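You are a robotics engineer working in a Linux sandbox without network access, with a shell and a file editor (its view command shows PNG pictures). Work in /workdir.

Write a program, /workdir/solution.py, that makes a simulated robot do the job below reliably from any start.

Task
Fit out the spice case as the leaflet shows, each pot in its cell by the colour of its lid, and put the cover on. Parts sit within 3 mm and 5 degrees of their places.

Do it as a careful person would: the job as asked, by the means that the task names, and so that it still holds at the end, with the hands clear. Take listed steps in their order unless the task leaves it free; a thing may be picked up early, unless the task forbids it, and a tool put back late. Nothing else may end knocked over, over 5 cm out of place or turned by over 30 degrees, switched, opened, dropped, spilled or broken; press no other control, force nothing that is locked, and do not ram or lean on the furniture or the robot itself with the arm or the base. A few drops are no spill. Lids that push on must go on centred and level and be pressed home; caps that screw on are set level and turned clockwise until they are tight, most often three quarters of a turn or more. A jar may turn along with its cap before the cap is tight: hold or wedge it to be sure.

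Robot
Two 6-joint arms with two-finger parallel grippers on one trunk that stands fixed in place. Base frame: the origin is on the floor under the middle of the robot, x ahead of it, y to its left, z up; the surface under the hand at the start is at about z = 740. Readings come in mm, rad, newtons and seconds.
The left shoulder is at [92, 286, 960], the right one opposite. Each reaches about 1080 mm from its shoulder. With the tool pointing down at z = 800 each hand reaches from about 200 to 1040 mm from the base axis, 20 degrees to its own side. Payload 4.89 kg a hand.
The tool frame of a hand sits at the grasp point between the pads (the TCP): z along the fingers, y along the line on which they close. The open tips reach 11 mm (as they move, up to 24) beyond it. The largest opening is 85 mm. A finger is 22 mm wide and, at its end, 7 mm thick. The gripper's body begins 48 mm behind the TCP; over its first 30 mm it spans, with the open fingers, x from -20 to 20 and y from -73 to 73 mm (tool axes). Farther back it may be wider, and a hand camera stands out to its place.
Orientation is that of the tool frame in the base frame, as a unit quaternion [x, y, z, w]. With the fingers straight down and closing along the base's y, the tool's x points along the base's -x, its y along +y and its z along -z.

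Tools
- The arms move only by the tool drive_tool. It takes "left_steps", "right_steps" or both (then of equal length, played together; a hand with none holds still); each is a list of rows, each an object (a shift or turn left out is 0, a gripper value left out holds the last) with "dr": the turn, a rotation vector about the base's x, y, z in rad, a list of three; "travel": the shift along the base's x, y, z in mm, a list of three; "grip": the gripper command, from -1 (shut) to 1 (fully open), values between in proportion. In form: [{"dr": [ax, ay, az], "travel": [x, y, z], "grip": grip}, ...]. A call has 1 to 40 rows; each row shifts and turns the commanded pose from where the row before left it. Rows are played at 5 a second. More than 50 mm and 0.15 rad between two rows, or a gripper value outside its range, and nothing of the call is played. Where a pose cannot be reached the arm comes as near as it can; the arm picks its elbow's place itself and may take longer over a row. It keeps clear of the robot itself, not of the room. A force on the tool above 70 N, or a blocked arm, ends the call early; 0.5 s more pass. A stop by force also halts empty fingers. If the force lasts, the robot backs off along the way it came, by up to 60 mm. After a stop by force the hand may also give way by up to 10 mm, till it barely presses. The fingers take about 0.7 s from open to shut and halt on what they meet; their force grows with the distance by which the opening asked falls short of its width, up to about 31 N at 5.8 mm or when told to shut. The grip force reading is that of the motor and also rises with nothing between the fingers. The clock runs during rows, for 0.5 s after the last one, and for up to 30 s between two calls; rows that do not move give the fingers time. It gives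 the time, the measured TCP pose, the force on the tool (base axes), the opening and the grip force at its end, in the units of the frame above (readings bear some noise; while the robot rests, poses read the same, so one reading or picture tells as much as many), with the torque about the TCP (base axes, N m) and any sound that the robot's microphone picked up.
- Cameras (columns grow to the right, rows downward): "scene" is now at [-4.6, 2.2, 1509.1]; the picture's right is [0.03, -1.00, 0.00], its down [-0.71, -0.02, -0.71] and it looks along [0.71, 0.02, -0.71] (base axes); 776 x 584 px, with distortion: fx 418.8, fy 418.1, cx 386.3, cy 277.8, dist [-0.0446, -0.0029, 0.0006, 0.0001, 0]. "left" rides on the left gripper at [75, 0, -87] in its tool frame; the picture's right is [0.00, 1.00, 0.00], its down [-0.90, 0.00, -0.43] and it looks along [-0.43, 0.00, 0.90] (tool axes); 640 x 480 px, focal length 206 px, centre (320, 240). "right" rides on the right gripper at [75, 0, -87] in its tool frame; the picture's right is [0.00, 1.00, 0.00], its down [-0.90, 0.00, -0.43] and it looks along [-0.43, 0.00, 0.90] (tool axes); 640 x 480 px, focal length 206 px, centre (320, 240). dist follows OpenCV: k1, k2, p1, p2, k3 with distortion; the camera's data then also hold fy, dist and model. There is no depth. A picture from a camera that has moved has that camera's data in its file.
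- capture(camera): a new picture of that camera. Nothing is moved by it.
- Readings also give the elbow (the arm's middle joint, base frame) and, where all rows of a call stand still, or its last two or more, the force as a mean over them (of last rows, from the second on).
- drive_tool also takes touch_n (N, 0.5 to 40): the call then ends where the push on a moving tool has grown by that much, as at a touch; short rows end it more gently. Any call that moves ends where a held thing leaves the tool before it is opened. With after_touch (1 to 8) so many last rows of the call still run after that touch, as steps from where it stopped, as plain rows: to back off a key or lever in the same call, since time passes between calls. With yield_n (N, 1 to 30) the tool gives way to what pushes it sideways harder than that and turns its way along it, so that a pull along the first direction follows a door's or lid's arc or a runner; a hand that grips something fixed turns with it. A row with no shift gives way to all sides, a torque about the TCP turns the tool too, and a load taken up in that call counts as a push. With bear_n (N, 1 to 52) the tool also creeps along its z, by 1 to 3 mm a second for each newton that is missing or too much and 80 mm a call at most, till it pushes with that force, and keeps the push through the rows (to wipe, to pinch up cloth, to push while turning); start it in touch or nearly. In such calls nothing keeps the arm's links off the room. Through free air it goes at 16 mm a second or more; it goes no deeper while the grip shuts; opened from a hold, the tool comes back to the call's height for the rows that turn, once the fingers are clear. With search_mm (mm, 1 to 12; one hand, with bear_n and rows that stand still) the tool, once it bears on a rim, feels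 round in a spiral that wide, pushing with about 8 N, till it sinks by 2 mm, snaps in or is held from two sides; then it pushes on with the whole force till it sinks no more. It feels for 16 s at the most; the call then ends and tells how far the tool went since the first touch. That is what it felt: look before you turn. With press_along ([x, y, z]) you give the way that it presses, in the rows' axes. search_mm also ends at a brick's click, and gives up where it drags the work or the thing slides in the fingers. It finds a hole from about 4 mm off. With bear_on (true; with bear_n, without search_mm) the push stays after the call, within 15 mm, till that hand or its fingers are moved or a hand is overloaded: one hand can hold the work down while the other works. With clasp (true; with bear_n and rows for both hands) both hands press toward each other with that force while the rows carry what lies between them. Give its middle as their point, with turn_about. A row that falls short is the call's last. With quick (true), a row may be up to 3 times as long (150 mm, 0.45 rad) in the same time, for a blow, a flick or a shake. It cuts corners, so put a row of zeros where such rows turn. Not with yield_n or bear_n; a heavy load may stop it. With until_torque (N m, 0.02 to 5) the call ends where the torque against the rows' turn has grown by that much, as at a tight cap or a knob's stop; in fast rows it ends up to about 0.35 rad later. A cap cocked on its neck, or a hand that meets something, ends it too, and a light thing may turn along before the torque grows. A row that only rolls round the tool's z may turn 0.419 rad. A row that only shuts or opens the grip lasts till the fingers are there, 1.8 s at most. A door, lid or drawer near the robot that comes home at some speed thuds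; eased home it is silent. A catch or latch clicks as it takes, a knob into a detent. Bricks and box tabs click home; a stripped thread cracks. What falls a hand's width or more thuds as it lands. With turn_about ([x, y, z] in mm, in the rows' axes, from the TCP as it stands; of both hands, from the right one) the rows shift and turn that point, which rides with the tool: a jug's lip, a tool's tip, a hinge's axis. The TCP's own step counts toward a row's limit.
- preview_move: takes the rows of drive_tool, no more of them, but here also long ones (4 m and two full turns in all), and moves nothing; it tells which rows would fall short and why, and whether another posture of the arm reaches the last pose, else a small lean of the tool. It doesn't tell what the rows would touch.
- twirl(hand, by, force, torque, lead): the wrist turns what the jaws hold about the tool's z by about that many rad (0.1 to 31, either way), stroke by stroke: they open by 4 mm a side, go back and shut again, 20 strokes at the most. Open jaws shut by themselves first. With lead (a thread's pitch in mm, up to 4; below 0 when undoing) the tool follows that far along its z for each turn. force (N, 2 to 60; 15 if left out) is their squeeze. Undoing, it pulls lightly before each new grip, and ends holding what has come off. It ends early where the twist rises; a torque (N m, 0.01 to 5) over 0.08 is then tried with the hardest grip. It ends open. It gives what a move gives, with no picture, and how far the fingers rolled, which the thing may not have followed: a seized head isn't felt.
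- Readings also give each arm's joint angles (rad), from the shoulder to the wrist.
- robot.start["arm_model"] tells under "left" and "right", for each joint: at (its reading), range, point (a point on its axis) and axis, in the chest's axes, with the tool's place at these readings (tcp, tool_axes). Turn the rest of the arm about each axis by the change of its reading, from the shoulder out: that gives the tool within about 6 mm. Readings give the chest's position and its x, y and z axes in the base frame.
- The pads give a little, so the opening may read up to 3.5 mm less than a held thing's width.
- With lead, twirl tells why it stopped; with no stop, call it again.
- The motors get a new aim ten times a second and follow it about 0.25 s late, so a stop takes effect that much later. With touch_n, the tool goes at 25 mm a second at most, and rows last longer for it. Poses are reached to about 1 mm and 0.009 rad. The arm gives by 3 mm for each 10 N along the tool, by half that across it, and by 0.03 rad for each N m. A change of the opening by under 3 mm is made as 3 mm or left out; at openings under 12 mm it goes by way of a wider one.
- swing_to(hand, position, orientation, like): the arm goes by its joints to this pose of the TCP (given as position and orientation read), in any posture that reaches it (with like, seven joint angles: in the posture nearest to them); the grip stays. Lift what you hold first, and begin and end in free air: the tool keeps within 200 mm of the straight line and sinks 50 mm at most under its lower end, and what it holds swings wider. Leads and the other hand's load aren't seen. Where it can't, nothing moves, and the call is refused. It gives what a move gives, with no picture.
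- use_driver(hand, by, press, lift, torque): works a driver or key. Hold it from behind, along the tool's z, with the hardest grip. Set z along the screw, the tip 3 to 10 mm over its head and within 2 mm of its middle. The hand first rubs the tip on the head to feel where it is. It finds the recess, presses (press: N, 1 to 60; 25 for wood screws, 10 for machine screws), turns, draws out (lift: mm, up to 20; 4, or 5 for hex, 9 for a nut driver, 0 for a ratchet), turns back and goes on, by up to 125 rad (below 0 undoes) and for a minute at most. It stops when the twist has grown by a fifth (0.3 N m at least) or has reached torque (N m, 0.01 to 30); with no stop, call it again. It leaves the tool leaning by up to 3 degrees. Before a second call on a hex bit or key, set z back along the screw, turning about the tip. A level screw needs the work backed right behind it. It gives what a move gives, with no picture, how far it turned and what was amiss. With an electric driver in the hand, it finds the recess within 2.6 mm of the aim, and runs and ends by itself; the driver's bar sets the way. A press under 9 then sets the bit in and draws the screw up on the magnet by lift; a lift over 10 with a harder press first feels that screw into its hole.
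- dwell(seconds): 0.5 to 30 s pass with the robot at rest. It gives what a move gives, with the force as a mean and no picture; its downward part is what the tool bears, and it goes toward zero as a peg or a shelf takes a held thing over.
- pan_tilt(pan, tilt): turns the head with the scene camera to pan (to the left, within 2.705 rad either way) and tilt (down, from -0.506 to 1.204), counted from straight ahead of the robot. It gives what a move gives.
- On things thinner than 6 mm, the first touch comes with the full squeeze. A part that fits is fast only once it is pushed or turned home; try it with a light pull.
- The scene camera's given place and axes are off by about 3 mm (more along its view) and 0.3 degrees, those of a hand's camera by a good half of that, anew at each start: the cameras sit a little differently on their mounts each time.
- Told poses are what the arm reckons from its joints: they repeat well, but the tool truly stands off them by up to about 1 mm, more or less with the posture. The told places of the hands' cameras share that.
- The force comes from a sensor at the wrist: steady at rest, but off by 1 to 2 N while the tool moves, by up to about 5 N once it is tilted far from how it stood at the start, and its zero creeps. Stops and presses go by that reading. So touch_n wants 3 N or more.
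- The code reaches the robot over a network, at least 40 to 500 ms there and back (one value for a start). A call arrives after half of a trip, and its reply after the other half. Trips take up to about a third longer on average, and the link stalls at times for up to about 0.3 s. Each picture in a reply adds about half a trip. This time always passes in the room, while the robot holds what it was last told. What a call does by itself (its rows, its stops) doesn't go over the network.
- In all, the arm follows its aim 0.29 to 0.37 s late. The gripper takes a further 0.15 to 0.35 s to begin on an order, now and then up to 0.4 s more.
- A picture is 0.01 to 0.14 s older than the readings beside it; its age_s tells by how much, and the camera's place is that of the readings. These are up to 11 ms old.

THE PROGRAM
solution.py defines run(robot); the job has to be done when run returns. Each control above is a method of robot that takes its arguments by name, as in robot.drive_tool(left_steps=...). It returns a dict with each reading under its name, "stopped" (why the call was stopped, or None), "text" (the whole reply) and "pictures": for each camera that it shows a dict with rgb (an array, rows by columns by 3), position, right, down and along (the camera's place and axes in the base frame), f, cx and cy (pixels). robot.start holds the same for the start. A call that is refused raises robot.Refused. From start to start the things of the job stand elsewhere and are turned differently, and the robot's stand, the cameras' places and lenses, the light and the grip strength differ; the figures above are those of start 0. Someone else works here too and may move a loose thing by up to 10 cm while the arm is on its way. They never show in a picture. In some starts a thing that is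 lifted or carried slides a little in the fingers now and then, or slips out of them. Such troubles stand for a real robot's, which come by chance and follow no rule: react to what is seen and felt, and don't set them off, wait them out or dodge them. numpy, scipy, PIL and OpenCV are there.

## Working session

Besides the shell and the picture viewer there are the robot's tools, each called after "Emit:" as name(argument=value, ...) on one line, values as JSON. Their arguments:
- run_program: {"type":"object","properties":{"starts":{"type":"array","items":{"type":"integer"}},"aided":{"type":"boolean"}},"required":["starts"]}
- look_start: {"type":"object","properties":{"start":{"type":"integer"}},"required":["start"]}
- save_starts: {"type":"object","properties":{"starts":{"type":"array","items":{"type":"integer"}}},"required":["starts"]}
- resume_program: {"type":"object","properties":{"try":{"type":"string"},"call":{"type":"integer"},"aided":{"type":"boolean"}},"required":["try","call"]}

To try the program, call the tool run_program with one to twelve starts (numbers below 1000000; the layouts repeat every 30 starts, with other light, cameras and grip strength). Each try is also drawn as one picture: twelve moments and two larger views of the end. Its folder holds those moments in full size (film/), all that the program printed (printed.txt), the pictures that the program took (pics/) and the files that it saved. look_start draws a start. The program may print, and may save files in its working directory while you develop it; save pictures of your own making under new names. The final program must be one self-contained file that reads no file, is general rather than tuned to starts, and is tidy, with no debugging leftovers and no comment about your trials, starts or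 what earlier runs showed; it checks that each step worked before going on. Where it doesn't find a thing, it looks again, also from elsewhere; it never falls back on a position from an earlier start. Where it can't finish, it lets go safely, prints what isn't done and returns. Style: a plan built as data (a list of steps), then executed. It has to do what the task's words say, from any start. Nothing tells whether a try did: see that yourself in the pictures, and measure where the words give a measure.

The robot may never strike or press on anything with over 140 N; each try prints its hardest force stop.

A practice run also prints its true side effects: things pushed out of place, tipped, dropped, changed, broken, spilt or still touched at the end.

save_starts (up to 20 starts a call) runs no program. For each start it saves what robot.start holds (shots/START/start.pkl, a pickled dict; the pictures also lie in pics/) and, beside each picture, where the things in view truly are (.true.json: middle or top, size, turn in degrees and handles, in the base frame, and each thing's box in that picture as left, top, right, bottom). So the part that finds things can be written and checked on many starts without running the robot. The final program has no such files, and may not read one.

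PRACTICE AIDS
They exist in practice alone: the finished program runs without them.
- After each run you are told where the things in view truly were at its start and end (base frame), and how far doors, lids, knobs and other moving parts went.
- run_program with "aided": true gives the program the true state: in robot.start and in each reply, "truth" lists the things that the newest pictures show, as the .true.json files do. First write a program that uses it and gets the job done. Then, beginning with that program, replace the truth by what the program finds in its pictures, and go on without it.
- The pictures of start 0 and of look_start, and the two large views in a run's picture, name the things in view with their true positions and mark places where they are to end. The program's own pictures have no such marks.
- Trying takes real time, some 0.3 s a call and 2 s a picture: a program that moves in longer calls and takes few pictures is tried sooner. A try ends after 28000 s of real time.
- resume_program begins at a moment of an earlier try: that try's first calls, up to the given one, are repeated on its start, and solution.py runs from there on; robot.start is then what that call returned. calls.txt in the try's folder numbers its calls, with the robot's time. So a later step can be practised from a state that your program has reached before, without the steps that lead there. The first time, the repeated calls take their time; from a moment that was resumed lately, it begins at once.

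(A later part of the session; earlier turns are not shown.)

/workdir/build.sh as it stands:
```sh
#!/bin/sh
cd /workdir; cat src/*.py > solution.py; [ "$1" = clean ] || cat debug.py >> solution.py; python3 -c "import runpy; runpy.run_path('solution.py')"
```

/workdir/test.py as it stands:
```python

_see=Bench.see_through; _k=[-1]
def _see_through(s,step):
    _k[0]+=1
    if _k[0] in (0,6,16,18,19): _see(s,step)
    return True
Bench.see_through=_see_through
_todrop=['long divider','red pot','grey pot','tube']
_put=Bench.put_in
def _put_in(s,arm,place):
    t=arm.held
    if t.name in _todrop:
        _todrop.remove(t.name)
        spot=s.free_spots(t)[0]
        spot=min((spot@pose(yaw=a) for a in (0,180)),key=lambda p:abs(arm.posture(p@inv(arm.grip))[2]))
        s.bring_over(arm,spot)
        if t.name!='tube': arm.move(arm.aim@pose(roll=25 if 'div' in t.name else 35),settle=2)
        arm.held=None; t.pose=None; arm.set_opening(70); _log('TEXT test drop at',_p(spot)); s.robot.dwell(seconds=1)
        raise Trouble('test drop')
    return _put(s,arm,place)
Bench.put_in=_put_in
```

Emit:
run_program(starts=[2,4], aided=true)

```text
start 2: the program ran to its end; ended at 1293 s after 446 calls; force stops 0; side effects: none; picture: runs/015_start2/film.png
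truly, at the start (base frame, mm): spice case middle [634.0, -86.0, 766.0], turned 159.0 degrees; long divider middle [699.0, 190.0, 776.0], turned -72.0 degrees; long divider middle [729.0, 200.0, 776.0], turned -72.0 degrees; long divider middle [759.0, 210.0, 776.0], turned -72.0 degrees; short divider middle [433.0, -311.0, 776.0], turned -112.0 degrees; short divider middle [463.0, -324.0, 776.0], turned -112.0 degrees; short divider middle [493.0, -336.0, 776.0], turned -112.0 degrees; paprika pot middle [605.0, 211.0, 773.0], turned -177.0 degrees; saffron pot middle [731.0, 457.0, 773.0], turned 40.0 degrees; turmeric pot middle [445.0, 234.0, 773.0], turned -122.0 degrees; cardamom pot middle [609.0, 426.0, 773.0], turned -73.0 degrees; fennel pot middle [419.0, 337.0, 773.0], turned 21.0 degrees; juniper pot middle [510.0, 113.0, 773.0], turned -104.0 degrees; sumac pot middle [520.0, 285.0, 773.0], turned -90.0 degrees; mace pot middle [515.0, 349.0, 773.0], turned -107.0 degrees; clove pot middle [429.0, 141.0, 773.0], turned -119.0 degrees
truly, at the end (base frame, mm): spice case middle [634.0, -86.0, 766.0], turned 159.0 degrees; long divider middle [730.0, 21.0, 744.0], turned -21.0 degrees; long divider middle [731.0, 201.0, 776.0], turned -72.0 degrees; long divider middle [759.0, 210.0, 776.0], turned -72.0 degrees; short divider middle [433.0, -311.0, 776.0], turned -112.0 degrees; short divider middle [463.0, -324.0, 776.0], turned -112.0 degrees; short divider middle [493.0, -336.0, 776.0], turned -112.0 degrees; paprika pot middle [682.0, -181.0, 781.0], turned -169.0 degrees; saffron pot middle [731.0, 457.0, 773.0], turned 40.0 degrees; turmeric pot middle [445.0, 234.0, 773.0], turned -122.0 degrees; cardamom pot middle [609.0, 426.0, 773.0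], turned -73.0 degrees; fennel pot middle [419.0, 337.0, 773.0], turned 21.0 degrees; juniper pot middle [510.0, 113.0, 773.0], turned -104.0 degrees; sumac pot middle [520.0, 285.0, 773.0], turned -90.0 degrees; mace pot middle [515.0, 349.0, 773.0], turned -107.0 degrees; clove pot middle [429.0, 141.0, 773.0], turned -119.0 degrees

start 4: the program ran to its end; ended at 1178 s after 499 calls; force stops 0; side effects: none; picture: runs/015_start4/film.png
truly, at the start (base frame, mm): spice case middle [807.0, -152.0, 766.0], turned 99.0 degrees; long divider middle [832.0, 103.0, 776.0], turned -82.0 degrees; long divider middle [863.0, 108.0, 776.0], turned -82.0 degrees; long divider middle [895.0, 113.0, 776.0], turned -82.0 degrees; short divider middle [589.0, -485.0, 776.0], turned -100.0 degrees; short divider middle [620.0, -491.0, 776.0], turned -100.0 degrees; short divider middle [652.0, -496.0, 776.0], turned -100.0 degrees; paprika pot middle [761.0, 88.0, 773.0], turned -127.0 degrees; saffron pot middle [773.0, 294.0, 773.0], turned -77.0 degrees; turmeric pot middle [592.0, 114.0, 773.0], turned -88.0 degrees; cardamom pot middle [584.0, 325.0, 773.0], turned 14.0 degrees; fennel pot middle [573.0, 216.0, 773.0], turned -84.0 degrees; juniper pot middle [652.0, 26.0, 773.0], turned -8.0 degrees; sumac pot middle [661.0, 216.0, 773.0], turned -82.0 degrees; mace pot middle [669.0, 299.0, 773.0], turned 130.0 degrees; clove pot middle [556.0, -4.0, 773.0], turned 84.0 degrees
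truly, at the end (base frame, mm): spice case middle [807.0, -152.0, 766.0], turned 99.0 degrees; long divider middle [760.0, -160.0, 766.0], turned -81.0 degrees; long divider middle [863.0, 108.0, 776.0], turned -82.0 degrees; long divider middle [894.0, 113.0, 776.0], turned -82.0 degrees; short divider middle [589.0, -485.0, 776.0], turned -100.0 degrees; short divider middle [620.0, -491.0, 776.0], turned -100.0 degrees; short divider middle [652.0, -496.0, 776.0], turned -100.0 degrees; paprika pot middle [747.0, -244.0, 781.0], turned -132.0 degrees; saffron pot middle [773.0, 294.0, 773.0], turned -77.0 degrees; turmeric pot middle [592.0, 114.0, 773.0], turned -88.0 degrees; cardamom pot middle [584.0, 325.0, 773.0], turned 14.0 degrees; fennel pot middle [573.0, 216.0, 773.0], turned -84.0 degrees; juniper pot middle [652.0, 26.0, 773.0], turned -9.0 degrees; sumac pot middle [661.0, 216.0, 773.0], turned -82.0 degrees; mace pot middle [669.0, 299.0, 773.0], turned 130.0 degrees; clove pot middle [556.0, -4.0, 773.0], turned 84.0 degrees
```

```bash
cd /workdir; python3 sum.py 15 -f | grep -v '^   \.\.$' | cut -c1-230 | head -80
```

```text
== 015_start2
c35 long divider  L
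  c48 TEXT test drop at (770.78 40.19 740.00 | -15.00 0.0 0.0)  
  c Trouble with the long divider: test drop.  
  c52 TRUTH long divider [736.  39. 744.] -20.0 tilt 90  
  c65 FALLEN long divider (737.88 38.80 741.60 | -20.30 0.0 0.0) [0.21, 0.13, 0.07, 0.06, 0.06, 0.05, 0.05, 0.04, 0.03]  
c65 long divider  R
  c Trouble with the long divider: the fingers did not get hold of it.  
  c80 TRUTH long divider [730.  21. 744.] -21.0 tilt 90  
  c93 FALLEN long divider (732.41 19.73 741.36 | -20.61 0.0 0.0) [0.14, 0.11, 0.07, 0.06, 0.05, 0.04, 0.04]  
c93 long divider 
  c Trouble with the long divider: the long divider has fallen where the fingers cannot get at it.  
  c113 FALLEN long divider (731.47 20.26 740.48 | -20.53 0.0 0.0) [0.17, 0.11, 0.07, 0.05, 0.04, 0.04, 0.04, 0.03]  
  c113 FALLEN brown pot (432.03 144.11 779.01 | -162.18 -21.3 -1.3) [0.14, 0.13, 0.12, 0.09, 0.09, 0.08]  
c113 long divider 
  c Trouble with the long divider: the long divider has fallen where the fingers cannot get at it.  
  c133 FALLEN long divider (731.86 20.00 741.25 | -20.69 0.0 0.0) [0.14, 0.1, 0.07, 0.05, 0.05, 0.03]  
c133 long divider 
  c Trouble with the long divider: the long divider has fallen where the fingers cannot get at it.  
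  c153 FALLEN long divider (732.77 19.72 741.05 | -20.59 0.0 0.0) [0.13, 0.11, 0.08, 0.07, 0.05, 0.05, 0.05]  
c153 long divider 
  c Trouble with the long divider: the long divider has fallen where the fingers cannot get at it.  
  c173 FALLEN long divider (731.62 20.32 740.70 | -20.58 0.0 0.0) [0.16, 0.1, 0.09, 0.04, 0.04]  
c173 long divider 
  c Trouble with the long divider: the long divider has fallen where the fingers cannot get at it.  
c177 red pot  R
  c187 TEXT ['heard: thud']  
  c187 TEXT test drop at (590.78 -251.81 740.00 | 0.00 0.0 0.0)  
  c Trouble with the red pot: test drop.  
  c191 TRUTH paprika pot [ 580. -293.  761.] 170.0 tilt 90  
  c204 FALLEN long divider (731.68 20.20 741.12 | -20.70 0.0 0.0) [0.15, 0.1, 0.07, 0.06, 0.03]  
  c204 FALLEN red pot (580.88 -291.80 740.01 | -100.65 0.0 0.0) [0.25, 0.16, 0.16, 0.14, 0.13, 0.1, 0.06]  
c204 red pot  L relay gap0.0
  c223 TRUTH paprika pot [614. 195. 761.] -104.0 tilt 90  
   .. L(tilt 45,0)
  c Trouble with the red pot: the fingers met something on their way.  
  c246 FALLEN long divider (732.28 19.65 741.41 | -20.69 0.0 0.0) [0.14, 0.1, 0.08, 0.06, 0.06, 0.05, 0.05, 0.04]  
  c246 FALLEN red pot (613.08 195.37 740.35 | -15.80 -0.0 -0.0) [0.21, 0.14, 0.12, 0.12, 0.11, 0.09, 0.08, 0.06, 0.06, 0.06]  
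c246 red pot  R relay gap-0.6
  c265 TRUTH paprika pot [ 595. -257.  761.] 165.0 tilt 90  
   .. R(tilt -30,0) relay gap-0.5 R c289 case[0.7 2.6|-0.1 s0.94] c292 case[0.7 -4.5|0.1 s0.91] gap0.3 seat[-0.1 1.1 1.1|-0.3 -0.0 s0.80]
c297 grey pot  R
  c306 TEXT ['heard: thud']  
  c306 TEXT test drop at (594.78 -251.81 740.00 | 0.00 0.0 0.0)  
  c Trouble with the grey pot: test drop.  
  c323 FALLEN long divider (731.80 20.17 740.76 | -20.63 0.0 0.0) [0.14, 0.09, 0.07, 0.06, 0.05, 0.03]  
  c323 FALLEN grey pot (581.97 -293.00 740.54 | -101.07 -0.0 -0.0) [0.16, 0.11, 0.11, 0.1]  
c323 grey pot  L relay gap0.9 L(tilt 45,0) relay gap-0.3 R gap-0.1 seat[-1.3 -0.2 2.2|-0.4 -0.0 s0.98]
c374 tube  L
  c387 TEXT ['heard: thud']  
  c387 TEXT test drop at (534.78 -215.81 740.00 | -15.00 0.0 0.0)  
  c Trouble with the tube: test drop.  
  c404 FALLEN long divider (731.84 20.24 740.82 | -20.72 0.0 0.0) [0.15, 0.1, 0.07, 0.07, 0.07, 0.03]  
c404 tube  L gap-0.4 seat[1.2 0.4 -0.1|-0.5 -0.0 s0.97]
c427 cover  R c436 held[-3.5 0.0 0.7|-0.1 -0.2] gap0.4 seat[-0.4 0.5 0.6|-0.4 0.1 s0.82]
  c The case is fitted out and covered.  
  c446 END real 1423 cpu 504 seated 4 [c446 p145 t1292] EN
== 015_start4
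c35 long divider  L(tilt -5,0)
  c48 TEXT ['heard: thud']  
  c48 TEXT test drop at (704.32 72.26 740.00 | -90.00 0.0 0.0)  
  c Trouble with the long divider: test drop.  
  c52 TRUTH long divider [721.  69. 758.] -89.0 tilt 0  
c65 long divider  L(tilt 25,0)
  c Trouble with the long divider: the fingers met something on their way.  
c90 long divider  L(tilt 25,0)
  c Trouble with the long divider: the fingers met something on their way.  
  c115 FALLEN brown pot (525.53 -0.29 785.89 | -8.29 -37.1 2.8) [0.14, 0.13, 0.12, 0.1, 0.09, 0.07]  
c115 long divider  L(tilt 25,0)
  c Trouble with the long divider: the fingers met something on their way.  
c140 long divider  L(tilt 25,0)
  c Trouble with the long divider: the fingers met something on their way.  
c165 long divider  L(tilt 25,0)
  c Trouble with the long divider: the fingers met something on their way.  
c190 long divider  L(tilt 25,0) relay gap-0.4 R catch2+ gap0.3 seat[-0.2 0.2 -0.1|-0.0 -0.0 s1.00]
c255 red pot  R
  c264 TEXT test drop at (636.32 -43.74 740.00 | 0.00 0.0 0.0)  
  c Trouble with the red pot: test drop.  
  c268 TRUTH paprika pot [662. -81. 761.] -167.0 tilt 90  
  c281 FALLEN red pot (663.22 -79.60 738.81 | -77.19 0.0 0.0) [0.14, 0.11, 0.09, 0.08]  
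```

```bash
cd /workdir && wc -l src/*.py debug.py test.py build.sh sum.py util.py && cat src/1_parts.py
```

```text
  391 src/1_parts.py
  303 src/2_vision.py
  183 src/3_arm.py
  735 src/4_job.py
  120 debug.py
   21 test.py
    2 build.sh
   37 sum.py
   96 util.py
 1888 total
"""Fit out the spice case: dividers, pots by lid colour, vanilla tube, cover.

Every part has a small solid model.  Parts are found by matching that model in the pictures,
and are measured again in the hand, together with the case, before they are felt into place.
Lengths are in mm, angles in degrees, poses are 4 x 4 matrices in the base frame.
"""
from contextlib import suppress
from dataclasses import dataclass
from itertools import cycle, dropwhile, islice, product

import cv2
import numpy as np
from numpy.linalg import inv, norm
from scipy.spatial.transform import Rotation


# ---------------------------------------------------------------- geometry

def pose(x=0.0, y=0.0, z=0.0, yaw=0.0, pitch=0.0, roll=0.0):
    matrix = np.eye(4)
    matrix[:3, :3] = Rotation.from_euler("ZYX", [yaw, pitch, roll], degrees=True).as_matrix()
    matrix[:3, 3] = x, y, z
    return matrix


def apply(matrix, points):
    return np.asarray(points, float) @ matrix[:3, :3].T + matrix[:3, 3]


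def shifted(matrix, x=0.0, y=0.0, z=0.0):
    moved = matrix.copy()
    moved[:3, 3] += x, y, z
    return moved


def nudge(step, pivot=(0, 0, 0)):
    """The motion given by three shifts and a rotation vector (rad) about a pivot."""
    matrix = np.eye(4)
    matrix[:3, :3] = Rotation.from_rotvec(step[3:6]).as_matrix()
    matrix[:3, 3] = step[:3] + np.asarray(pivot) - matrix[:3, :3] @ pivot
    return matrix


def swung(matrix, angle, pivot):
    """A pose turned by an angle (rad) about its own y through a pivot."""
    return matrix @ nudge(np.array([0, 0, 0, 0, angle, 0]), pivot)


def wrap(angle, period=360.0):
    return (angle + period / 2) % period - period / 2


def yaw_of(matrix):
    return np.degrees(np.arctan2(matrix[1, 0], matrix[0, 0]))


def slant_of(matrix):
    return np.degrees(np.arccos(np.clip(matrix[2, 2], -1, 1)))


def turn_between(start, end):
    return Rotation.from_matrix(end[:3, :3] @ start[:3, :3].T).as_rotvec()


def apart(one, other):
    """The level distance between two poses."""
    return norm(one[:2, 3] - other[:2, 3])


def unit(vectors):
    return vectors / np.maximum(norm(vectors, axis=-1, keepdims=True), 1e-9)


def ramp(value, low, high):
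    return np.clip((value - low) / (high - low), 0, 1)


class Solid:
    """A box or, with an axis, the cylinder inscribed in that box."""

    def __init__(self, x, y, z, axis=None):
        low, high = np.sort(np.array([x, y, z], float)).T
        self.middle, self.half, self.axis = (low + high) / 2, (high - low) / 2, axis
        self.across = [i for i in range(3) if i != axis]

    def entry(self, eye, rays, grow=0.0):
        """The multiple of each ray at which it enters the solid; infinite where it misses."""
        start, half = eye - self.middle, self.half + grow
        rays = np.where(np.abs(rays) < 1e-9, 1e-9, rays)
        first, second = (-half - start) / rays, (half - start) / rays
        near, far = np.minimum(first, second).max(1), np.maximum(first, second).min(1)
        if self.axis is not None:
            origin, flat, radius = start[self.across], rays[:, self.across], half[self.across[0]]
            a, b = (flat ** 2).sum(1), flat @ origin
            root = np.sqrt(np.maximum(b * b - a * (origin @ origin - radius ** 2), 0))
            near, far = np.maximum(near, (-b - root) / a), np.minimum(far, (-b + root) / a)
        return np.where((near < far) & (far > 0), near, np.inf)

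    def distance(self, points):
        """How far points lie outside the solid; negative inside."""
        beyond = np.abs(points - self.middle) - self.half
        if self.axis is not None:
            radial = norm((points - self.middle)[..., self.across], axis=-1)
            beyond = np.stack([radial - self.half[self.across[0]], beyond[..., self.axis]], -1)
        return norm(np.maximum(beyond, 0), axis=-1) + np.minimum(beyond.max(-1), 0)

    def edges(self, eye, spacing, top_only):
        """Rows of point, tangent and outward direction along the outline as seen from the eye."""
        axes, runs = np.eye(3), []

        def line(offset, along, outward, least=3, face=None):
            count = max(least, int(2 * self.half[along] / spacing))
            steps = np.linspace(-1, 1, count + 2)[1:-1, None] * self.half[along]
            points = self.middle + offset + steps * axes[along]
            if face is not None:              # seen at a grazing angle, varnish mirrors the table
                points = points[unit(eye - points) @ face > 0.25]
            runs.append(np.hstack(np.broadcast_arrays(points, axes[along], outward)))

        if self.axis is None:
            for (i, j), a, b in product(((0, 1), (0, 2), (1, 2)), (-1, 1), (-1, 1)):
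                one, other = a * axes[i], b * axes[j]
                offset = (one + other) * self.half
                sight = eye - self.middle - offset
                if top_only and other[2] > 0 and sight[2] > 0:
                    line(offset, 3 - i - j, one, 12 if sight @ one < 0 else 3)
                elif not top_only and (sight @ one > 0) != (sight @ other > 0):
                    line(offset, 3 - i - j, one + other, face=one if sight @ one > 0 else other)
            return np.vstack(runs + [np.empty((0, 9))])

        (u, v), radius = axes[self.across], self.half[self.across[0]]
        angles = np.arange(0, 2 * np.pi, spacing / radius)[:, None]
        radial = np.cos(angles) * u + np.sin(angles) * v
        sight = (eye - self.middle)[self.across]
        for cap in (axes[self.axis], -axes[self.axis]):
            points = self.middle + cap * self.half + radius * radial
            keep = ((eye - points) @ cap > 0) != (((eye - points) * radial).sum(1) > 0)
            if top_only:
                facing = radial[:, self.across] @ unit(sight)
                keep = keep & (np.abs(facing) > 0.6) if cap @ self.middle > 0 else facing > 0.6
            runs.append(np.hstack([points, np.cross(cap, radial), cap + radial * (not top_only)])[keep])
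        if norm(sight) > 1.5 * radius:
            for side in (-1, 1):
                angle = np.arctan2(sight[1], sight[0]) + side * np.arccos(radius / norm(sight))
                outward = np.cos(angle) * u + np.sin(angle) * v
                line(radius * outward, self.axis, outward)
        return np.vstack(runs)


def block(length, width, z, x=0.0, y=0.0):
    return Solid((x - length / 2, x + length / 2), (y - width / 2, y + width / 2), z)


def disc(radius, z):
    return Solid((-radius, radius), (-radius, radius), z, axis=2)


def roller(x, radius):
    return Solid(x, (-radius, radius), (0, 2 * radius), axis=0)


def walls(length, width, thickness, z):
    return [wall for side in (-0.5, 0.5) for wall in (
        block(length, thickness, z, y=side * (width - thickness)),
        block(thickness, width, z, x=side * (length - thickness)))]


def between_slots(half, slots, width=9.0):
    """The stretches of a board of this half length that its slots leave standing."""
    ends = [-half] + [at + side * width for at in sorted(slots) for side in (-0.5, 0.5)] + [half]
    return list(zip(ends[::2], ends[1::2]))


# ---------------------------------------------------------------- colours
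# All of these take pictures whose channels are divided by those of the table top.

def redness(rgb):
    return (rgb[..., 0] - rgb[..., 1]) / (rgb[..., 0] + 0.15)


def dark_wood(rgb):
    return ramp(redness(rgb), 0.08, 0.18) * ramp(rgb[..., 0], 1.1, 0.85)


def light_wood(rgb):
    yellowish = ramp(rgb[..., 2] - rgb[..., 1], 0.12, 0.04)
    brown = ramp(redness(rgb), 0.07, 0.15) * ramp(redness(rgb), 0.46, 0.38)
    return brown * yellowish * ramp(rgb[..., 0], 0.7, 1.45)


def bare_table(rgb, tolerance=0.14):
    tint = np.abs(rgb[..., ::2] / (rgb[..., 1:2] + 1e-3) - 1).max(-1)
    return ramp(tint, tolerance, tolerance / 2) * ramp(rgb[..., 1], 0.4, 0.55)


def silver(rgb):
    neutral = np.minimum(rgb[..., 0], rgb[..., 2]) / (rgb[..., 1] + 1e-3) - 1
    return ramp(neutral, 0.02, 0.08) * ramp(rgb[..., 1], 0.55, 0.9)


def vanilla(rgb):
    return ramp(rgb[..., 1], 0.9, 0.55) * ramp(rgb[..., 2] - rgb[..., 1], -0.06, 0.02)


def dark_tone(rgb):
    return rgb[..., 0] - 2 * rgb[..., 1]


def light_tone(rgb):
    return 2 * rgb[..., 0] - 1.2 * rgb[..., 1] - 0.4 * rgb[..., 2]


def silver_tone(rgb):
    return 2 * rgb[..., 2] + 0.3 * rgb[..., 0] - 2.15 * rgb[..., 1]


def cap_tone(rgb):
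    return (silver_tone(rgb) + rgb[..., 2]) / 2


def behind_glass(rgb):
    return ramp(dark_tone(rgb), -1.2, -0.6)


LID_COLOURS = {
    "red": (1.13, 0.30, 0.25), "orange": (1.45, 0.75, 0.36), "yellow": (1.47, 1.15, 0.32),
    "green": (0.45, 0.79, 0.50), "teal": (0.37, 0.81, 0.97), "blue": (0.28, 0.52, 1.13),
    "purple": (0.66, 0.40, 0.98), "pink": (1.45, 0.86, 1.18), "brown": (0.74, 0.46, 0.33),
    "black": (0.27, 0.25, 0.30), "grey": (0.83, 0.77, 0.93), "white": (1.45, 1.30, 1.50),
}


def lid_mismatch(rgb, colour, shade=0.1):
    """How unlike a lid's colour a pixel is, in standard deviations; shade and glare count little."""
    mean = np.array(LID_COLOURS[colour])
    spread = ((0.04 + 0.1 * mean.std()) ** 2 * np.eye(3) + shade ** 2 * np.outer(mean, mean)
              + 0.08 ** 2)
    whiten = np.linalg.cholesky(inv(spread))
    return norm((rgb - mean.astype(np.float32)) @ whiten.astype(np.float32), axis=-1)


# ---------------------------------------------------------------- the parts
# A part's frame lies in the middle of its foot, with x along its length and z up.

TABLE = 740.0
FLOOR, RIM, LINER = 8.0, 36.0, 44.0           # heights of the case's floor, outer wall and liner
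LONG_SLOTS, SHORT_SLOTS = (47.5, -5.5, -58.5), (-53.0, 0.0, 53.0)
CELL_ROWS, CELL_COLUMNS = (74.0, 21.0, -32.0), (-79.5, -26.5, 26.5, 79.5)
TUBE_ROW, CRADLE = -79.5, 39.0
RACK, REST = 18.0, 12.0                       # how high racks and rest hold dividers and tube


@dataclass(eq=False)
class Patch:
    """An area that stands out from its surroundings, seen in a level plane at some height."""
    likeness: object
    solids: list
    height: float


@dataclass(eq=False)
class Shape:
    kind: str
    solids: list                # what is opaque and in the way
    outline: list               # the solids whose edges are measured
    tone: object                # falls on crossing those edges outward
    patches: list               # what it is first found by
    period: float               # the turn after which it looks the same; 0 if it is round
    top_only: bool = False
    spacing: float = 3.0
    levels: tuple = (0,)        # the heights over the table at which it may wait
    glass: tuple = ()           # solids that are in the way but hide nothing
    weight: float = 1.0         # makes up for being hard to see, or easy to imagine
    fallen: "Shape" = None      # the same part lying on its side
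    standing: np.ndarray = None     # of such a shape, the frame of the upright part

    @property
    def extent(self):
        """Half its length and half its width."""
        return np.max([np.abs(solid.middle) + solid.half for solid in self.solids], 0)[:2]


def case_shape():
    outer = walls(228, 217, 8, (0, RIM))
    liner = [block(212, 4, (0, LINER), y=-98.5)]
    liner += [Solid(x, (96.5, 100.5), (0, LINER)) for x in between_slots(106, SHORT_SLOTS)]
    liner += [Solid((102 * side, 106 * side), y, (0, LINER))
              for side in (-1, 1) for y in between_slots(100.5, LONG_SLOTS)]
    solids = outer + liner + [block(228, 217, (0, FLOOR))]
    patches = [Patch(dark_wood, solids, RIM), Patch(dark_wood, outer + liner, RIM)]
    return Shape("case", solids, outer + liner, dark_tone, patches, 180)


def flat_divider_shape(upper, lower):
    """A divider on its face, its top edge toward y, made of these stretches of either half."""
    solids = [Solid(x, (0, 18), (0, 8)) for x in upper] + [Solid(x, (-18, 0), (0, 8)) for x in lower]
    return Shape("flat divider", solids, solids, light_tone, [Patch(light_wood, solids, 8)], 360,
                 levels=(0, 12, 28, LINER, 66), weight=0.7, standing=pose(0, -18, 4, roll=-90))


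def long_divider_shape():
    teeth = [Solid(x, (-4, 4), (0, 36)) for x in between_slots(105.4, SHORT_SLOTS, 10.6)]
    return Shape("long divider", teeth + [block(211, 8, (0, 18))], teeth, light_tone,
                 [Patch(light_wood, teeth, 36)], 180, top_only=True, spacing=2, levels=(RACK, 0),
                 fallen=flat_divider_shape([(-105.4, 105.4)], between_slots(105.4, SHORT_SLOTS, 10.6)))


def short_divider_shape():
    board = [block(162.5, 8, (0, 36))]
    solids = [block(162.5, 8, (18, 36)), Solid((-72.75, 81.25), (-4, 4), (0, 36))]
    return Shape("short divider", solids, board, light_tone, [Patch(light_wood, board, 36)], 180,
                 top_only=True, spacing=2, levels=(RACK, 0),
                 fallen=flat_divider_shape([(-81.25, 81.25)], between_slots(77, (-26.5, 26.5), 10.6)))


def pot_shape(colour):
    def likeness(rgb):
        return ramp(lid_mismatch(rgb, colour), 3.5, 1.5)

    def tone(rgb):
        return -0.08 * lid_mismatch(rgb, colour, 0.2)

    lid, whole = [roller((14, 33), 21)], [roller((-33, 33), 21)]
    patches = [Patch(likeness, lid, 28), Patch(lambda rgb: 1 - bare_table(rgb), whole, 21)]
    lying = Shape("lying pot", whole, lid, tone, patches, 360, spacing=1.5,
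                  levels=(0, 14, 28, LINER, 60, 74), weight=0.7, standing=pose(-33, 0, 21, pitch=90))
    lid = [disc(20.8, (46, 65.6))]
    return Shape("pot", lid + [disc(20.4, (0, 46))], lid, tone, [Patch(likeness, lid, 65)], 0,
                 spacing=1.5, fallen=lying)


def pot_foot_shape():
    foot = [disc(20.5, (1, 6))]
    return Shape("pot foot", foot + [disc(20.4, (1, 46))], foot, silver_tone, [], 0, spacing=1)


def tube_shape():
    caps = [roller((-95.5, -79.5), 12), roller((79.5, 95.5), 12)]
    patches = [Patch(silver, caps, 12), Patch(vanilla, [roller((-78, 78), 10)], 12)]
    return Shape("tube", [roller((-95.5, 95.5), 12)], caps, cap_tone, patches, 180,
                 top_only=True, spacing=1, levels=(REST, 0), weight=1.5)


def cover_shape():
    frame, knob = walls(222, 211, 4, (0, 12)), [disc(13.6, (57, 73.5))]
    patches = [Patch(behind_glass, frame, 6), Patch(dark_wood, knob, 70)]
    return Shape("cover", frame + knob + [disc(9, (48, 57))], frame + knob, dark_tone, patches, 180,
                 glass=(block(222, 211, (0, 48)),))


@dataclass(eq=False)
class Thing:
    name: str
    shape: Shape
    pose: np.ndarray = None     # None while its place is not known
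    fitted: bool = False        # it sits in the case
    inspected: bool = False     # it is known how high it lies, and which way round
    misses: int = 0             # grips in a row that have not lifted it

    @property
    def has_fallen(self):
        return self.shape.standing is not None

    @property
    def lies_on_table(self):
        return self.spine[:, 2].max() < TABLE + 2 + 1.6 * self.shape.solids[0].middle[2]

    @property
    def spine(self):
        """Points along the middles of its solids."""
        return apply(self.pose, [solid.middle + k * solid.half * (1, 0, 0)
                                 for solid in self.shape.solids for k in (-0.7, 0, 0.7)])

    def move_to(self, place, riders=()):
        for rider in riders:
            rider.pose = place @ inv(self.pose) @ rider.pose
        self.pose = place

    def entry(self, eye, rays, grow=0.0, solids=None):
        local, rays = apply(inv(self.pose), eye), rays @ self.pose[:3, :3]
        return np.min([solid.entry(local, rays, grow) for solid in solids or self.shape.solids], 0)

    def distance(self, points):
        local = apply(inv(self.pose), points)
        return np.min([solid.distance(local) for solid in (*self.shape.solids, *self.shape.glass)], 0)

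    def covers(self, points, margin=0.0):
        """Whether points lie within its ground plan."""
        local = np.abs(apply(inv(self.pose), points))[..., :2]
        return (local < self.shape.extent + margin).all(-1)
```

```bash
cd /workdir && cat src/2_vision.py
```

```text
# ---------------------------------------------------------------- seeing

# How far a pose may give in a fit: mm along, then rad about, the thing's own axes.
ON_TABLE = (30, 30, 0.5, 1e-4, 1e-4, 0.2)
MOUNT_PLAY = (1.5, 1.5, 2.5, 0.003, 0.003, 0.003)

# The right half of the gripper in its own camera's picture, at openings of 8 and 85 mm.
GRIPPER_SHUT = np.array([(0, 368), (14, 368), (12, 305), (5, 290), (5, 248), (26, 248), (42, 290),
                         (84, 294), (300, 440), (300, 480), (0, 480)])
GRIPPER_OPEN = np.array([(0, 364), (76, 364), (84, 335), (66, 290), (68, 260), (96, 260),
                         (146, 316), (208, 322), (320, 440), (320, 480), (0, 480)])


class View:
    """A picture, evened out by the colour of the table, with the camera that took it."""

    def __init__(self, picture, table, mount, opening=None):
        self.told = np.eye(4)
        self.told[:3] = np.array([picture[k] for k in ("right", "down", "along", "position")]).T
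        self.mount = mount
        self.focal = np.array([picture["f"], picture.get("fy", picture["f"])])
        self.centre = np.array([picture["cx"], picture["cy"]])
        self.distortion = picture.get("dist")
        rgb = np.asarray(picture["rgb"], np.float32)
        self.clear = np.ones(rgb.shape[:2], np.float32)
        if opening is not None:
            share = (opening - 8) / 77
            half = GRIPPER_SHUT + (GRIPPER_OPEN - GRIPPER_SHUT) * (share, share ** 3)
            for side in (-1, 1):
                cv2.fillPoly(self.clear, [np.int32(half * (side, 1) + (self.centre[0], 0))], 0)
        self.rgb = rgb / self.table_colour(rgb, table)

    def table_colour(self, rgb, table):
        rows, columns = (5 * index for index in np.nonzero(self.clear[::5, ::5]))
        flat = (np.column_stack([columns, rows]) - self.centre) / self.focal
        rays = np.column_stack([flat, np.ones(len(flat))]) @ self.camera[:3, :3].T
        spots = self.eye + rays * (TABLE - self.eye[2]) / np.minimum(rays[:, 2:], -1e-3)
        pixels = rgb[rows, columns] + 1
        green = 1 - (pixels[:, 0] + pixels[:, 2]) / (2 * pixels[:, 1])
        bare = (table.covers(spots) & (green > 0.06) & (green < 0.26)
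                & (pixels[:, 1] > 70) & (pixels[:, 0] < 1.08 * pixels[:, 1]))
        return np.median(pixels[bare] if bare.sum() > 50 else pixels, 0)

    @property
    def camera(self):
        return self.told @ nudge(self.mount)

    @property
    def eye(self):
        return self.camera[:3, 3]

    def project(self, points):
        local = apply(inv(self.camera), points)
        flat = np.clip(local[..., :2] / np.maximum(local[..., 2:], 1e-3), -1.8, 1.8)
        if self.distortion is not None:
            k1, k2, p1, p2, k3 = self.distortion
            r2 = np.minimum((flat ** 2).sum(-1, keepdims=True), 2.0)
            skew = 2 * (flat @ np.array([p2, p1]))[..., None]
            flat = flat * (1 + k1 * r2 + k2 * r2 ** 2 + k3 * r2 ** 3 + skew) + r2 * (p2, p1)
        return flat * self.focal + self.centre

    @staticmethod
    def sample(image, pixels):
        return cv2.remap(image, np.float32(pixels), None, cv2.INTER_LINEAR)

    def shows(self, points):
        return self.sample(self.clear, self.project(points)[None])[0] > 0.99

    def colours(self, points):
        return self.sample(self.rgb, self.project(points)[None])[0]

    def level(self, grid, z):
        """The picture thrown onto a level plane, and where that plane is in sight."""
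        pixels = self.project(np.dstack([grid, np.full(grid.shape[:2], z)]))
        return self.sample(self.rgb, pixels), np.float32(self.sample(self.clear, pixels) > 0.99)


def square_grid(centre, half, step):
    line = np.arange(-int(half / step), int(half / step) + 1) * step
    return np.dstack(np.meshgrid(line + centre[0], line + centre[1]))


def stencils(patch, half, step):
    """Masks of a patch and of a band round it."""
    grid = square_grid((0, 0), half, step)
    gap = np.min([solid.distance(np.dstack([grid, np.full(grid.shape[:2], solid.middle[2])]))
                  for solid in patch.solids], 0)
    return np.float32(ramp(gap, step / 2, -step / 2)), np.float32((gap > 1) & (gap < 8))


def search(views, shape, z, centre, radius, yaws=None, step=1.5, count=1, others=()):
    """The poses at height z near a centre where a shape's patches stand out best, with scores."""
    half = 10 + norm(shape.extent)
    grid = square_grid(centre, radius + half, step)
    layers = []
    for patch in shape.patches:
        planes = [view.level(grid, z + patch.height) for view in views]
        layers.append((sum(np.float32(patch.likeness(rgb)) * seen for rgb, seen in planes),
                       sum(seen for _, seen in planes), stencils(patch, half, step)))
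    margin, enough = int(half / step), 0.7 if len(views) == 1 else 2.0
    inner = grid[margin:-margin, margin:-margin]
    best, best_yaw = np.full(inner.shape[:2], -1.0), np.zeros(inner.shape[:2])
    for yaw in np.arange(0, shape.period or 1, max(2, 250 // half)) if yaws is None else yaws:
        turn, score = cv2.getRotationMatrix2D((margin, margin), -float(yaw), 1), 0
        for likeness, seen, masks in layers:
            for sign, mask in zip((1, -1), masks):
                mask = cv2.warpAffine(mask, turn, mask.shape) / mask.sum()
                share = np.maximum(cv2.matchTemplate(seen, mask, cv2.TM_CCORR), enough)
                score = score + sign * cv2.matchTemplate(likeness, mask, cv2.TM_CCORR) / share
        best_yaw[score > best] = yaw
        best = np.maximum(best, score)
    best[norm(inner - np.asarray(centre)[:2], axis=-1) > radius] = -1
    found = []
    while len(found) < count and best.max() > -1:
        peak = np.unravel_index(best.argmax(), best.shape)
        place = pose(*inner[peak], z, best_yaw[peak])
        if not any(other.covers(place[:3, 3], 10) for other in others):
            found.append((best[peak] / len(layers), place))
        local = np.abs((inner - inner[peak]) @ place[:2, :2])
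        best[(local[..., 0] < 0.7 * half) & (local[..., 1] < 20)] = -1
    return found


def visible_edges(view, thing, others):
    """Points on a thing's outline that the camera can see, with their tangents and normals."""
    shape, eye, turn = thing.shape, view.eye, thing.pose[:3, :3].T
    local_eye = apply(inv(thing.pose), eye)
    rows = np.vstack([s.edges(local_eye, shape.spacing, shape.top_only) for s in shape.outline])
    points, tangents = apply(thing.pose, rows[:, :3]), rows[:, 3:6] @ turn
    if not len(points):
        return points, points, points
    rays = points - eye
    normals = unit(np.cross(rays, tangents))
    normals *= np.sign((normals * (rows[:, 6:] @ turn)).sum(1))[:, None]
    beside = rays + normals * norm(rays, axis=1, keepdims=True) / view.focal[0]
    keep = view.shows(points) & view.shows(points + 4 * (beside - rays))
    keep &= thing.entry(eye, rays, -0.3) > 1
    if not shape.top_only:
        for ray in (0.8 * rays + 0.2 * beside, 2 * beside - rays):
            keep &= np.isinf(thing.entry(eye, ray, solids=shape.outline))
        if shape.kind == "case":
            keep &= np.isinf(thing.entry(eye, beside))
    for other in others:
        if other is not thing and other.pose is not None and keep.any():
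            keep[keep] = other.entry(eye, rays[keep], 1.5) > 0.98
    return points[keep], tangents[keep], normals[keep]


def measure_edges(view, thing, others, reach):
    """For each outline point: the pixels that a mm of its motion makes across the edge, the
    pixels by which the pictured edge lies outside it, and how distinct that edge is."""
    points, tangents, normals = visible_edges(view, thing, others)
    if not len(points):
        return points, points, np.zeros(0), np.zeros(0)
    pixels = view.project(points)
    along = unit(view.project(points + 0.1 * tangents) - pixels)
    across = along[:, ::-1] * (1, -1)
    gain = ((view.project(points + 0.1 * normals) - pixels) * across).sum(1) / 0.1
    across *= np.sign(gain)[:, None]
    steps = np.arange(-reach - 1.5, reach + 1.6, 0.5)
    lines = pixels[:, None] + steps[:, None] * across[:, None]
    rgb = np.mean([view.sample(view.rgb, lines + k * along[:, None]) for k in (-1, 0, 1)], 0)
    tone = thing.shape.tone(rgb)
    fall = (tone[:, :-4] + tone[:, 1:-3] - tone[:, 3:-1] - tone[:, 4:]) / 2
    before, here, after, steps = fall[:, :-2], fall[:, 1:-1], fall[:, 2:], steps[3:-3]
    peaks = np.where((here >= before) & (here > after), np.maximum(here, 0), 0)
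    pick = np.arange(len(points)), (peaks * np.exp(-0.7 * (steps / reach) ** 2)).argmax(1)
    bend = np.minimum((before + after - 2 * here)[pick], -1e-6)
    offsets = steps[pick[1]] + 0.5 * np.clip((before - after)[pick] / (2 * bend), -0.5, 0.5)
    return points, normals * np.abs(gain)[:, None], offsets, ramp(peaks[pick], 0.03, 0.1)


def motion_rows(frame, pivot, points, gains):
    """How edges move in the picture with shifts along, and turns about, a frame's axes."""
    levers = np.cross(points - apply(frame, pivot), gains)
    return np.hstack([gains @ frame[:3, :3], levers @ frame[:3, :3]])


def fit(views, thing, others=(), play=ON_TABLE, reaches=(5, 3, 2, 2), pivot=(0, 0, 0),
        riders=(), calibrate=False):
    """Move a thing, and what rides on it, till the outlines lie on the pictured edges; with
    calibrate, the views' mount moves too.  Returns the share of outline that is borne out."""
    start, mount = thing.pose, views[0].mount
    state = np.concatenate([np.zeros(6), mount, [0]])     # pose, mount, widening by blur
    spread = np.concatenate([play, MOUNT_PLAY, [0.15]])
    free = np.array([True] * 6 + [calibrate] * 6 + [True])
    support = 0.0
    for reach in reaches:
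        rows, offsets, distinct = [], [], []
        for view, member in product(views, (thing, *riders)):
            points, gains, offset, weight = measure_edges(view, member, others, reach)
            rows.append(np.hstack([motion_rows(thing.pose, pivot, points, gains),
                                   -motion_rows(view.camera, (0, 0, 0), points, gains),
                                   np.ones((len(points), 1))]))
            offsets.append(offset)
            distinct.append(weight)
        rows = (np.vstack(rows) * spread)[:, free]
        offsets, distinct = np.concatenate(offsets), np.concatenate(distinct)
        if len(offsets) < 20:
            return 0.0
        misses = offsets
        for scale in (reach, reach / 2, reach / 4, reach / 4):
            weighted = rows.T * (0.7 * distinct / (1 + (misses / scale) ** 2))
            step = np.linalg.solve(weighted @ rows + np.eye(free.sum()),
                                   weighted @ offsets - (state / spread)[free])
            misses = offsets - rows @ step
        state[free] += step * spread[free]
        thing.move_to(start @ nudge(state[:6], pivot), riders)
        mount[:] = state[6:12]
        support = np.mean(distinct * (np.abs(misses) < 1.0))
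    return support


def table_top(centre, length, width, yaw):
    shape = Shape("table", [block(length, width, (-20, 0))], [], None, [], 180)
    return Thing("table", shape, pose(centre[0], centre[1], TABLE, yaw))


def find_table(view, centre):
    grid = square_grid(centre, 900, 5)
    rgb, seen = view.level(grid, TABLE)
    bare = np.uint8(bare_table(cv2.blur(rgb, (3, 3)), 0.07) * seen > 0.5)
    bare = cv2.morphologyEx(bare, cv2.MORPH_OPEN, np.ones((4, 4), np.uint8))
    labels = cv2.connectedComponents(bare)[1]
    middle = labels[(np.abs(grid - centre) < (120, 450)).all(-1)]
    spots = grid[np.isin(labels, middle[middle > 0])]
    if len(spots) < 2000:
        return None
    middle, (length, width), yaw = cv2.minAreaRect(np.float32(spots))
    return table_top(middle, length, width, yaw)


def slot_darkness(views, case_pose):
    """How much darker the liner is where this pose of the case has its slots."""
    slots = [((x, 96.5), (0, -1)) for x in SHORT_SLOTS]
    slots += [((102 * side, y), (-side, 0)) for y in LONG_SLOTS for side in (-1, 1)]
    votes = []
    for view, ((x, y), (nx, ny)), z in product(views, slots, (20, 26, 32)):
        sight = unit(apply(inv(case_pose), view.eye) - (x, y, z))
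        points = apply(case_pose, [(x + k * ny, y + k * nx, z) for k in (-2, 0, 2, -9, -7, 7, 9)])
        if sight @ (nx, ny, 0) > 0.3 and sight[2] > 0.3 and view.shows(points).all():
            shade = np.log(view.colours(points)[:, 0] + 0.05)
            votes.append(min(shade[3:5].mean(), shade[5:].mean()) - shade[:3].mean())
    return np.mean(votes) if votes else 0.0


def step_evidence(view, divider, others):
    """Positive if a short divider's stepped end is where its pose has it, negative if opposite."""
    turned = Thing(divider.name, divider.shape, divider.pose @ pose(yaw=180))
    corner = list(product(np.arange(-81, -72), (-4, 4), np.arange(1, 18)))
    wood = []
    for stepped, whole in ((divider, turned), (turned, divider)):
        points = apply(stepped.pose, corner)
        rays = points - view.eye
        telling = (view.shows(points) & np.isinf(stepped.entry(view.eye, rays, 1))
                   & np.isfinite(whole.entry(view.eye, rays, -1)))
        for other in others:
            if other is not divider and other.pose is not None:
                telling &= np.isinf(other.entry(view.eye, rays, 1, other.shape.outline))
        if telling.sum() < 8:
            return 0.0
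        wood.append(np.mean(redness(view.colours(points[telling])) > 0.1))
    return wood[1] - wood[0]


def overlap(one, other):
    """Whether two things would have to share their room."""
    gap = min(one.distance(other.spine).min(), other.distance(one.spine).min())
    return gap < (-1 if one.has_fallen or other.has_fallen else 8)


def settle(views, thing, others, reach):
    """Fit a thing at rest.  What has fallen onto others may lie at any height and slope."""
    if not thing.has_fallen or thing.lies_on_table or len(views) == 1:
        return fit(views, thing, others, ON_TABLE, (reach, 3, 2, 2))
    start, pivot = thing.pose, thing.shape.outline[0].middle
    rolls = thing.shape.kind == "lying pot"
    play, ranking = (30, 30, 10, 1e-4 if rolls else 0.4, 0.4, 0.3), []
    for slope in (0, -0.6, 0.6) if slant_of(start) < 1 else (0,):
        thing.pose = start @ nudge(slope * np.eye(6)[4 if rolls else 3], pivot)
        support = fit(views, thing, others, play, (reach + 3, reach, 3, 2, 2), pivot)
        lowest = min(thing.spine[:, 2]) - TABLE
        ranking.append((support if lowest > (12 if rolls else 1) else 0.0, thing.pose))
    support, thing.pose = max(ranking, key=lambda pair: pair[0])
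    if thing.lies_on_table:
        thing.pose = pose(*thing.pose[:2, 3], TABLE, yaw_of(thing.pose))
        return settle(views, thing, others, reach)
    return support * (1 - (thing.pose[2, 3] - TABLE) / 300)


def sightings(views, shape, centre, radius, count, others, step, reach, yaws=None, levels=None):
    """Things of a shape that the views bear out near a centre, each with its merit."""
    found, taken = [], others if shape.standing is None else ()
    for z in levels or [TABLE + level for level in shape.levels]:
        for score, place in search(views, shape, z, centre, radius, yaws, step, count, taken):
            if score > 0.12:
                thing = Thing(shape.kind, shape, place)
                support = settle(views, thing, others, reach)
                if support > 0.3:
                    found.append((shape.weight * score * support, thing))
    return sorted(found, key=lambda pair: -pair[0])
```

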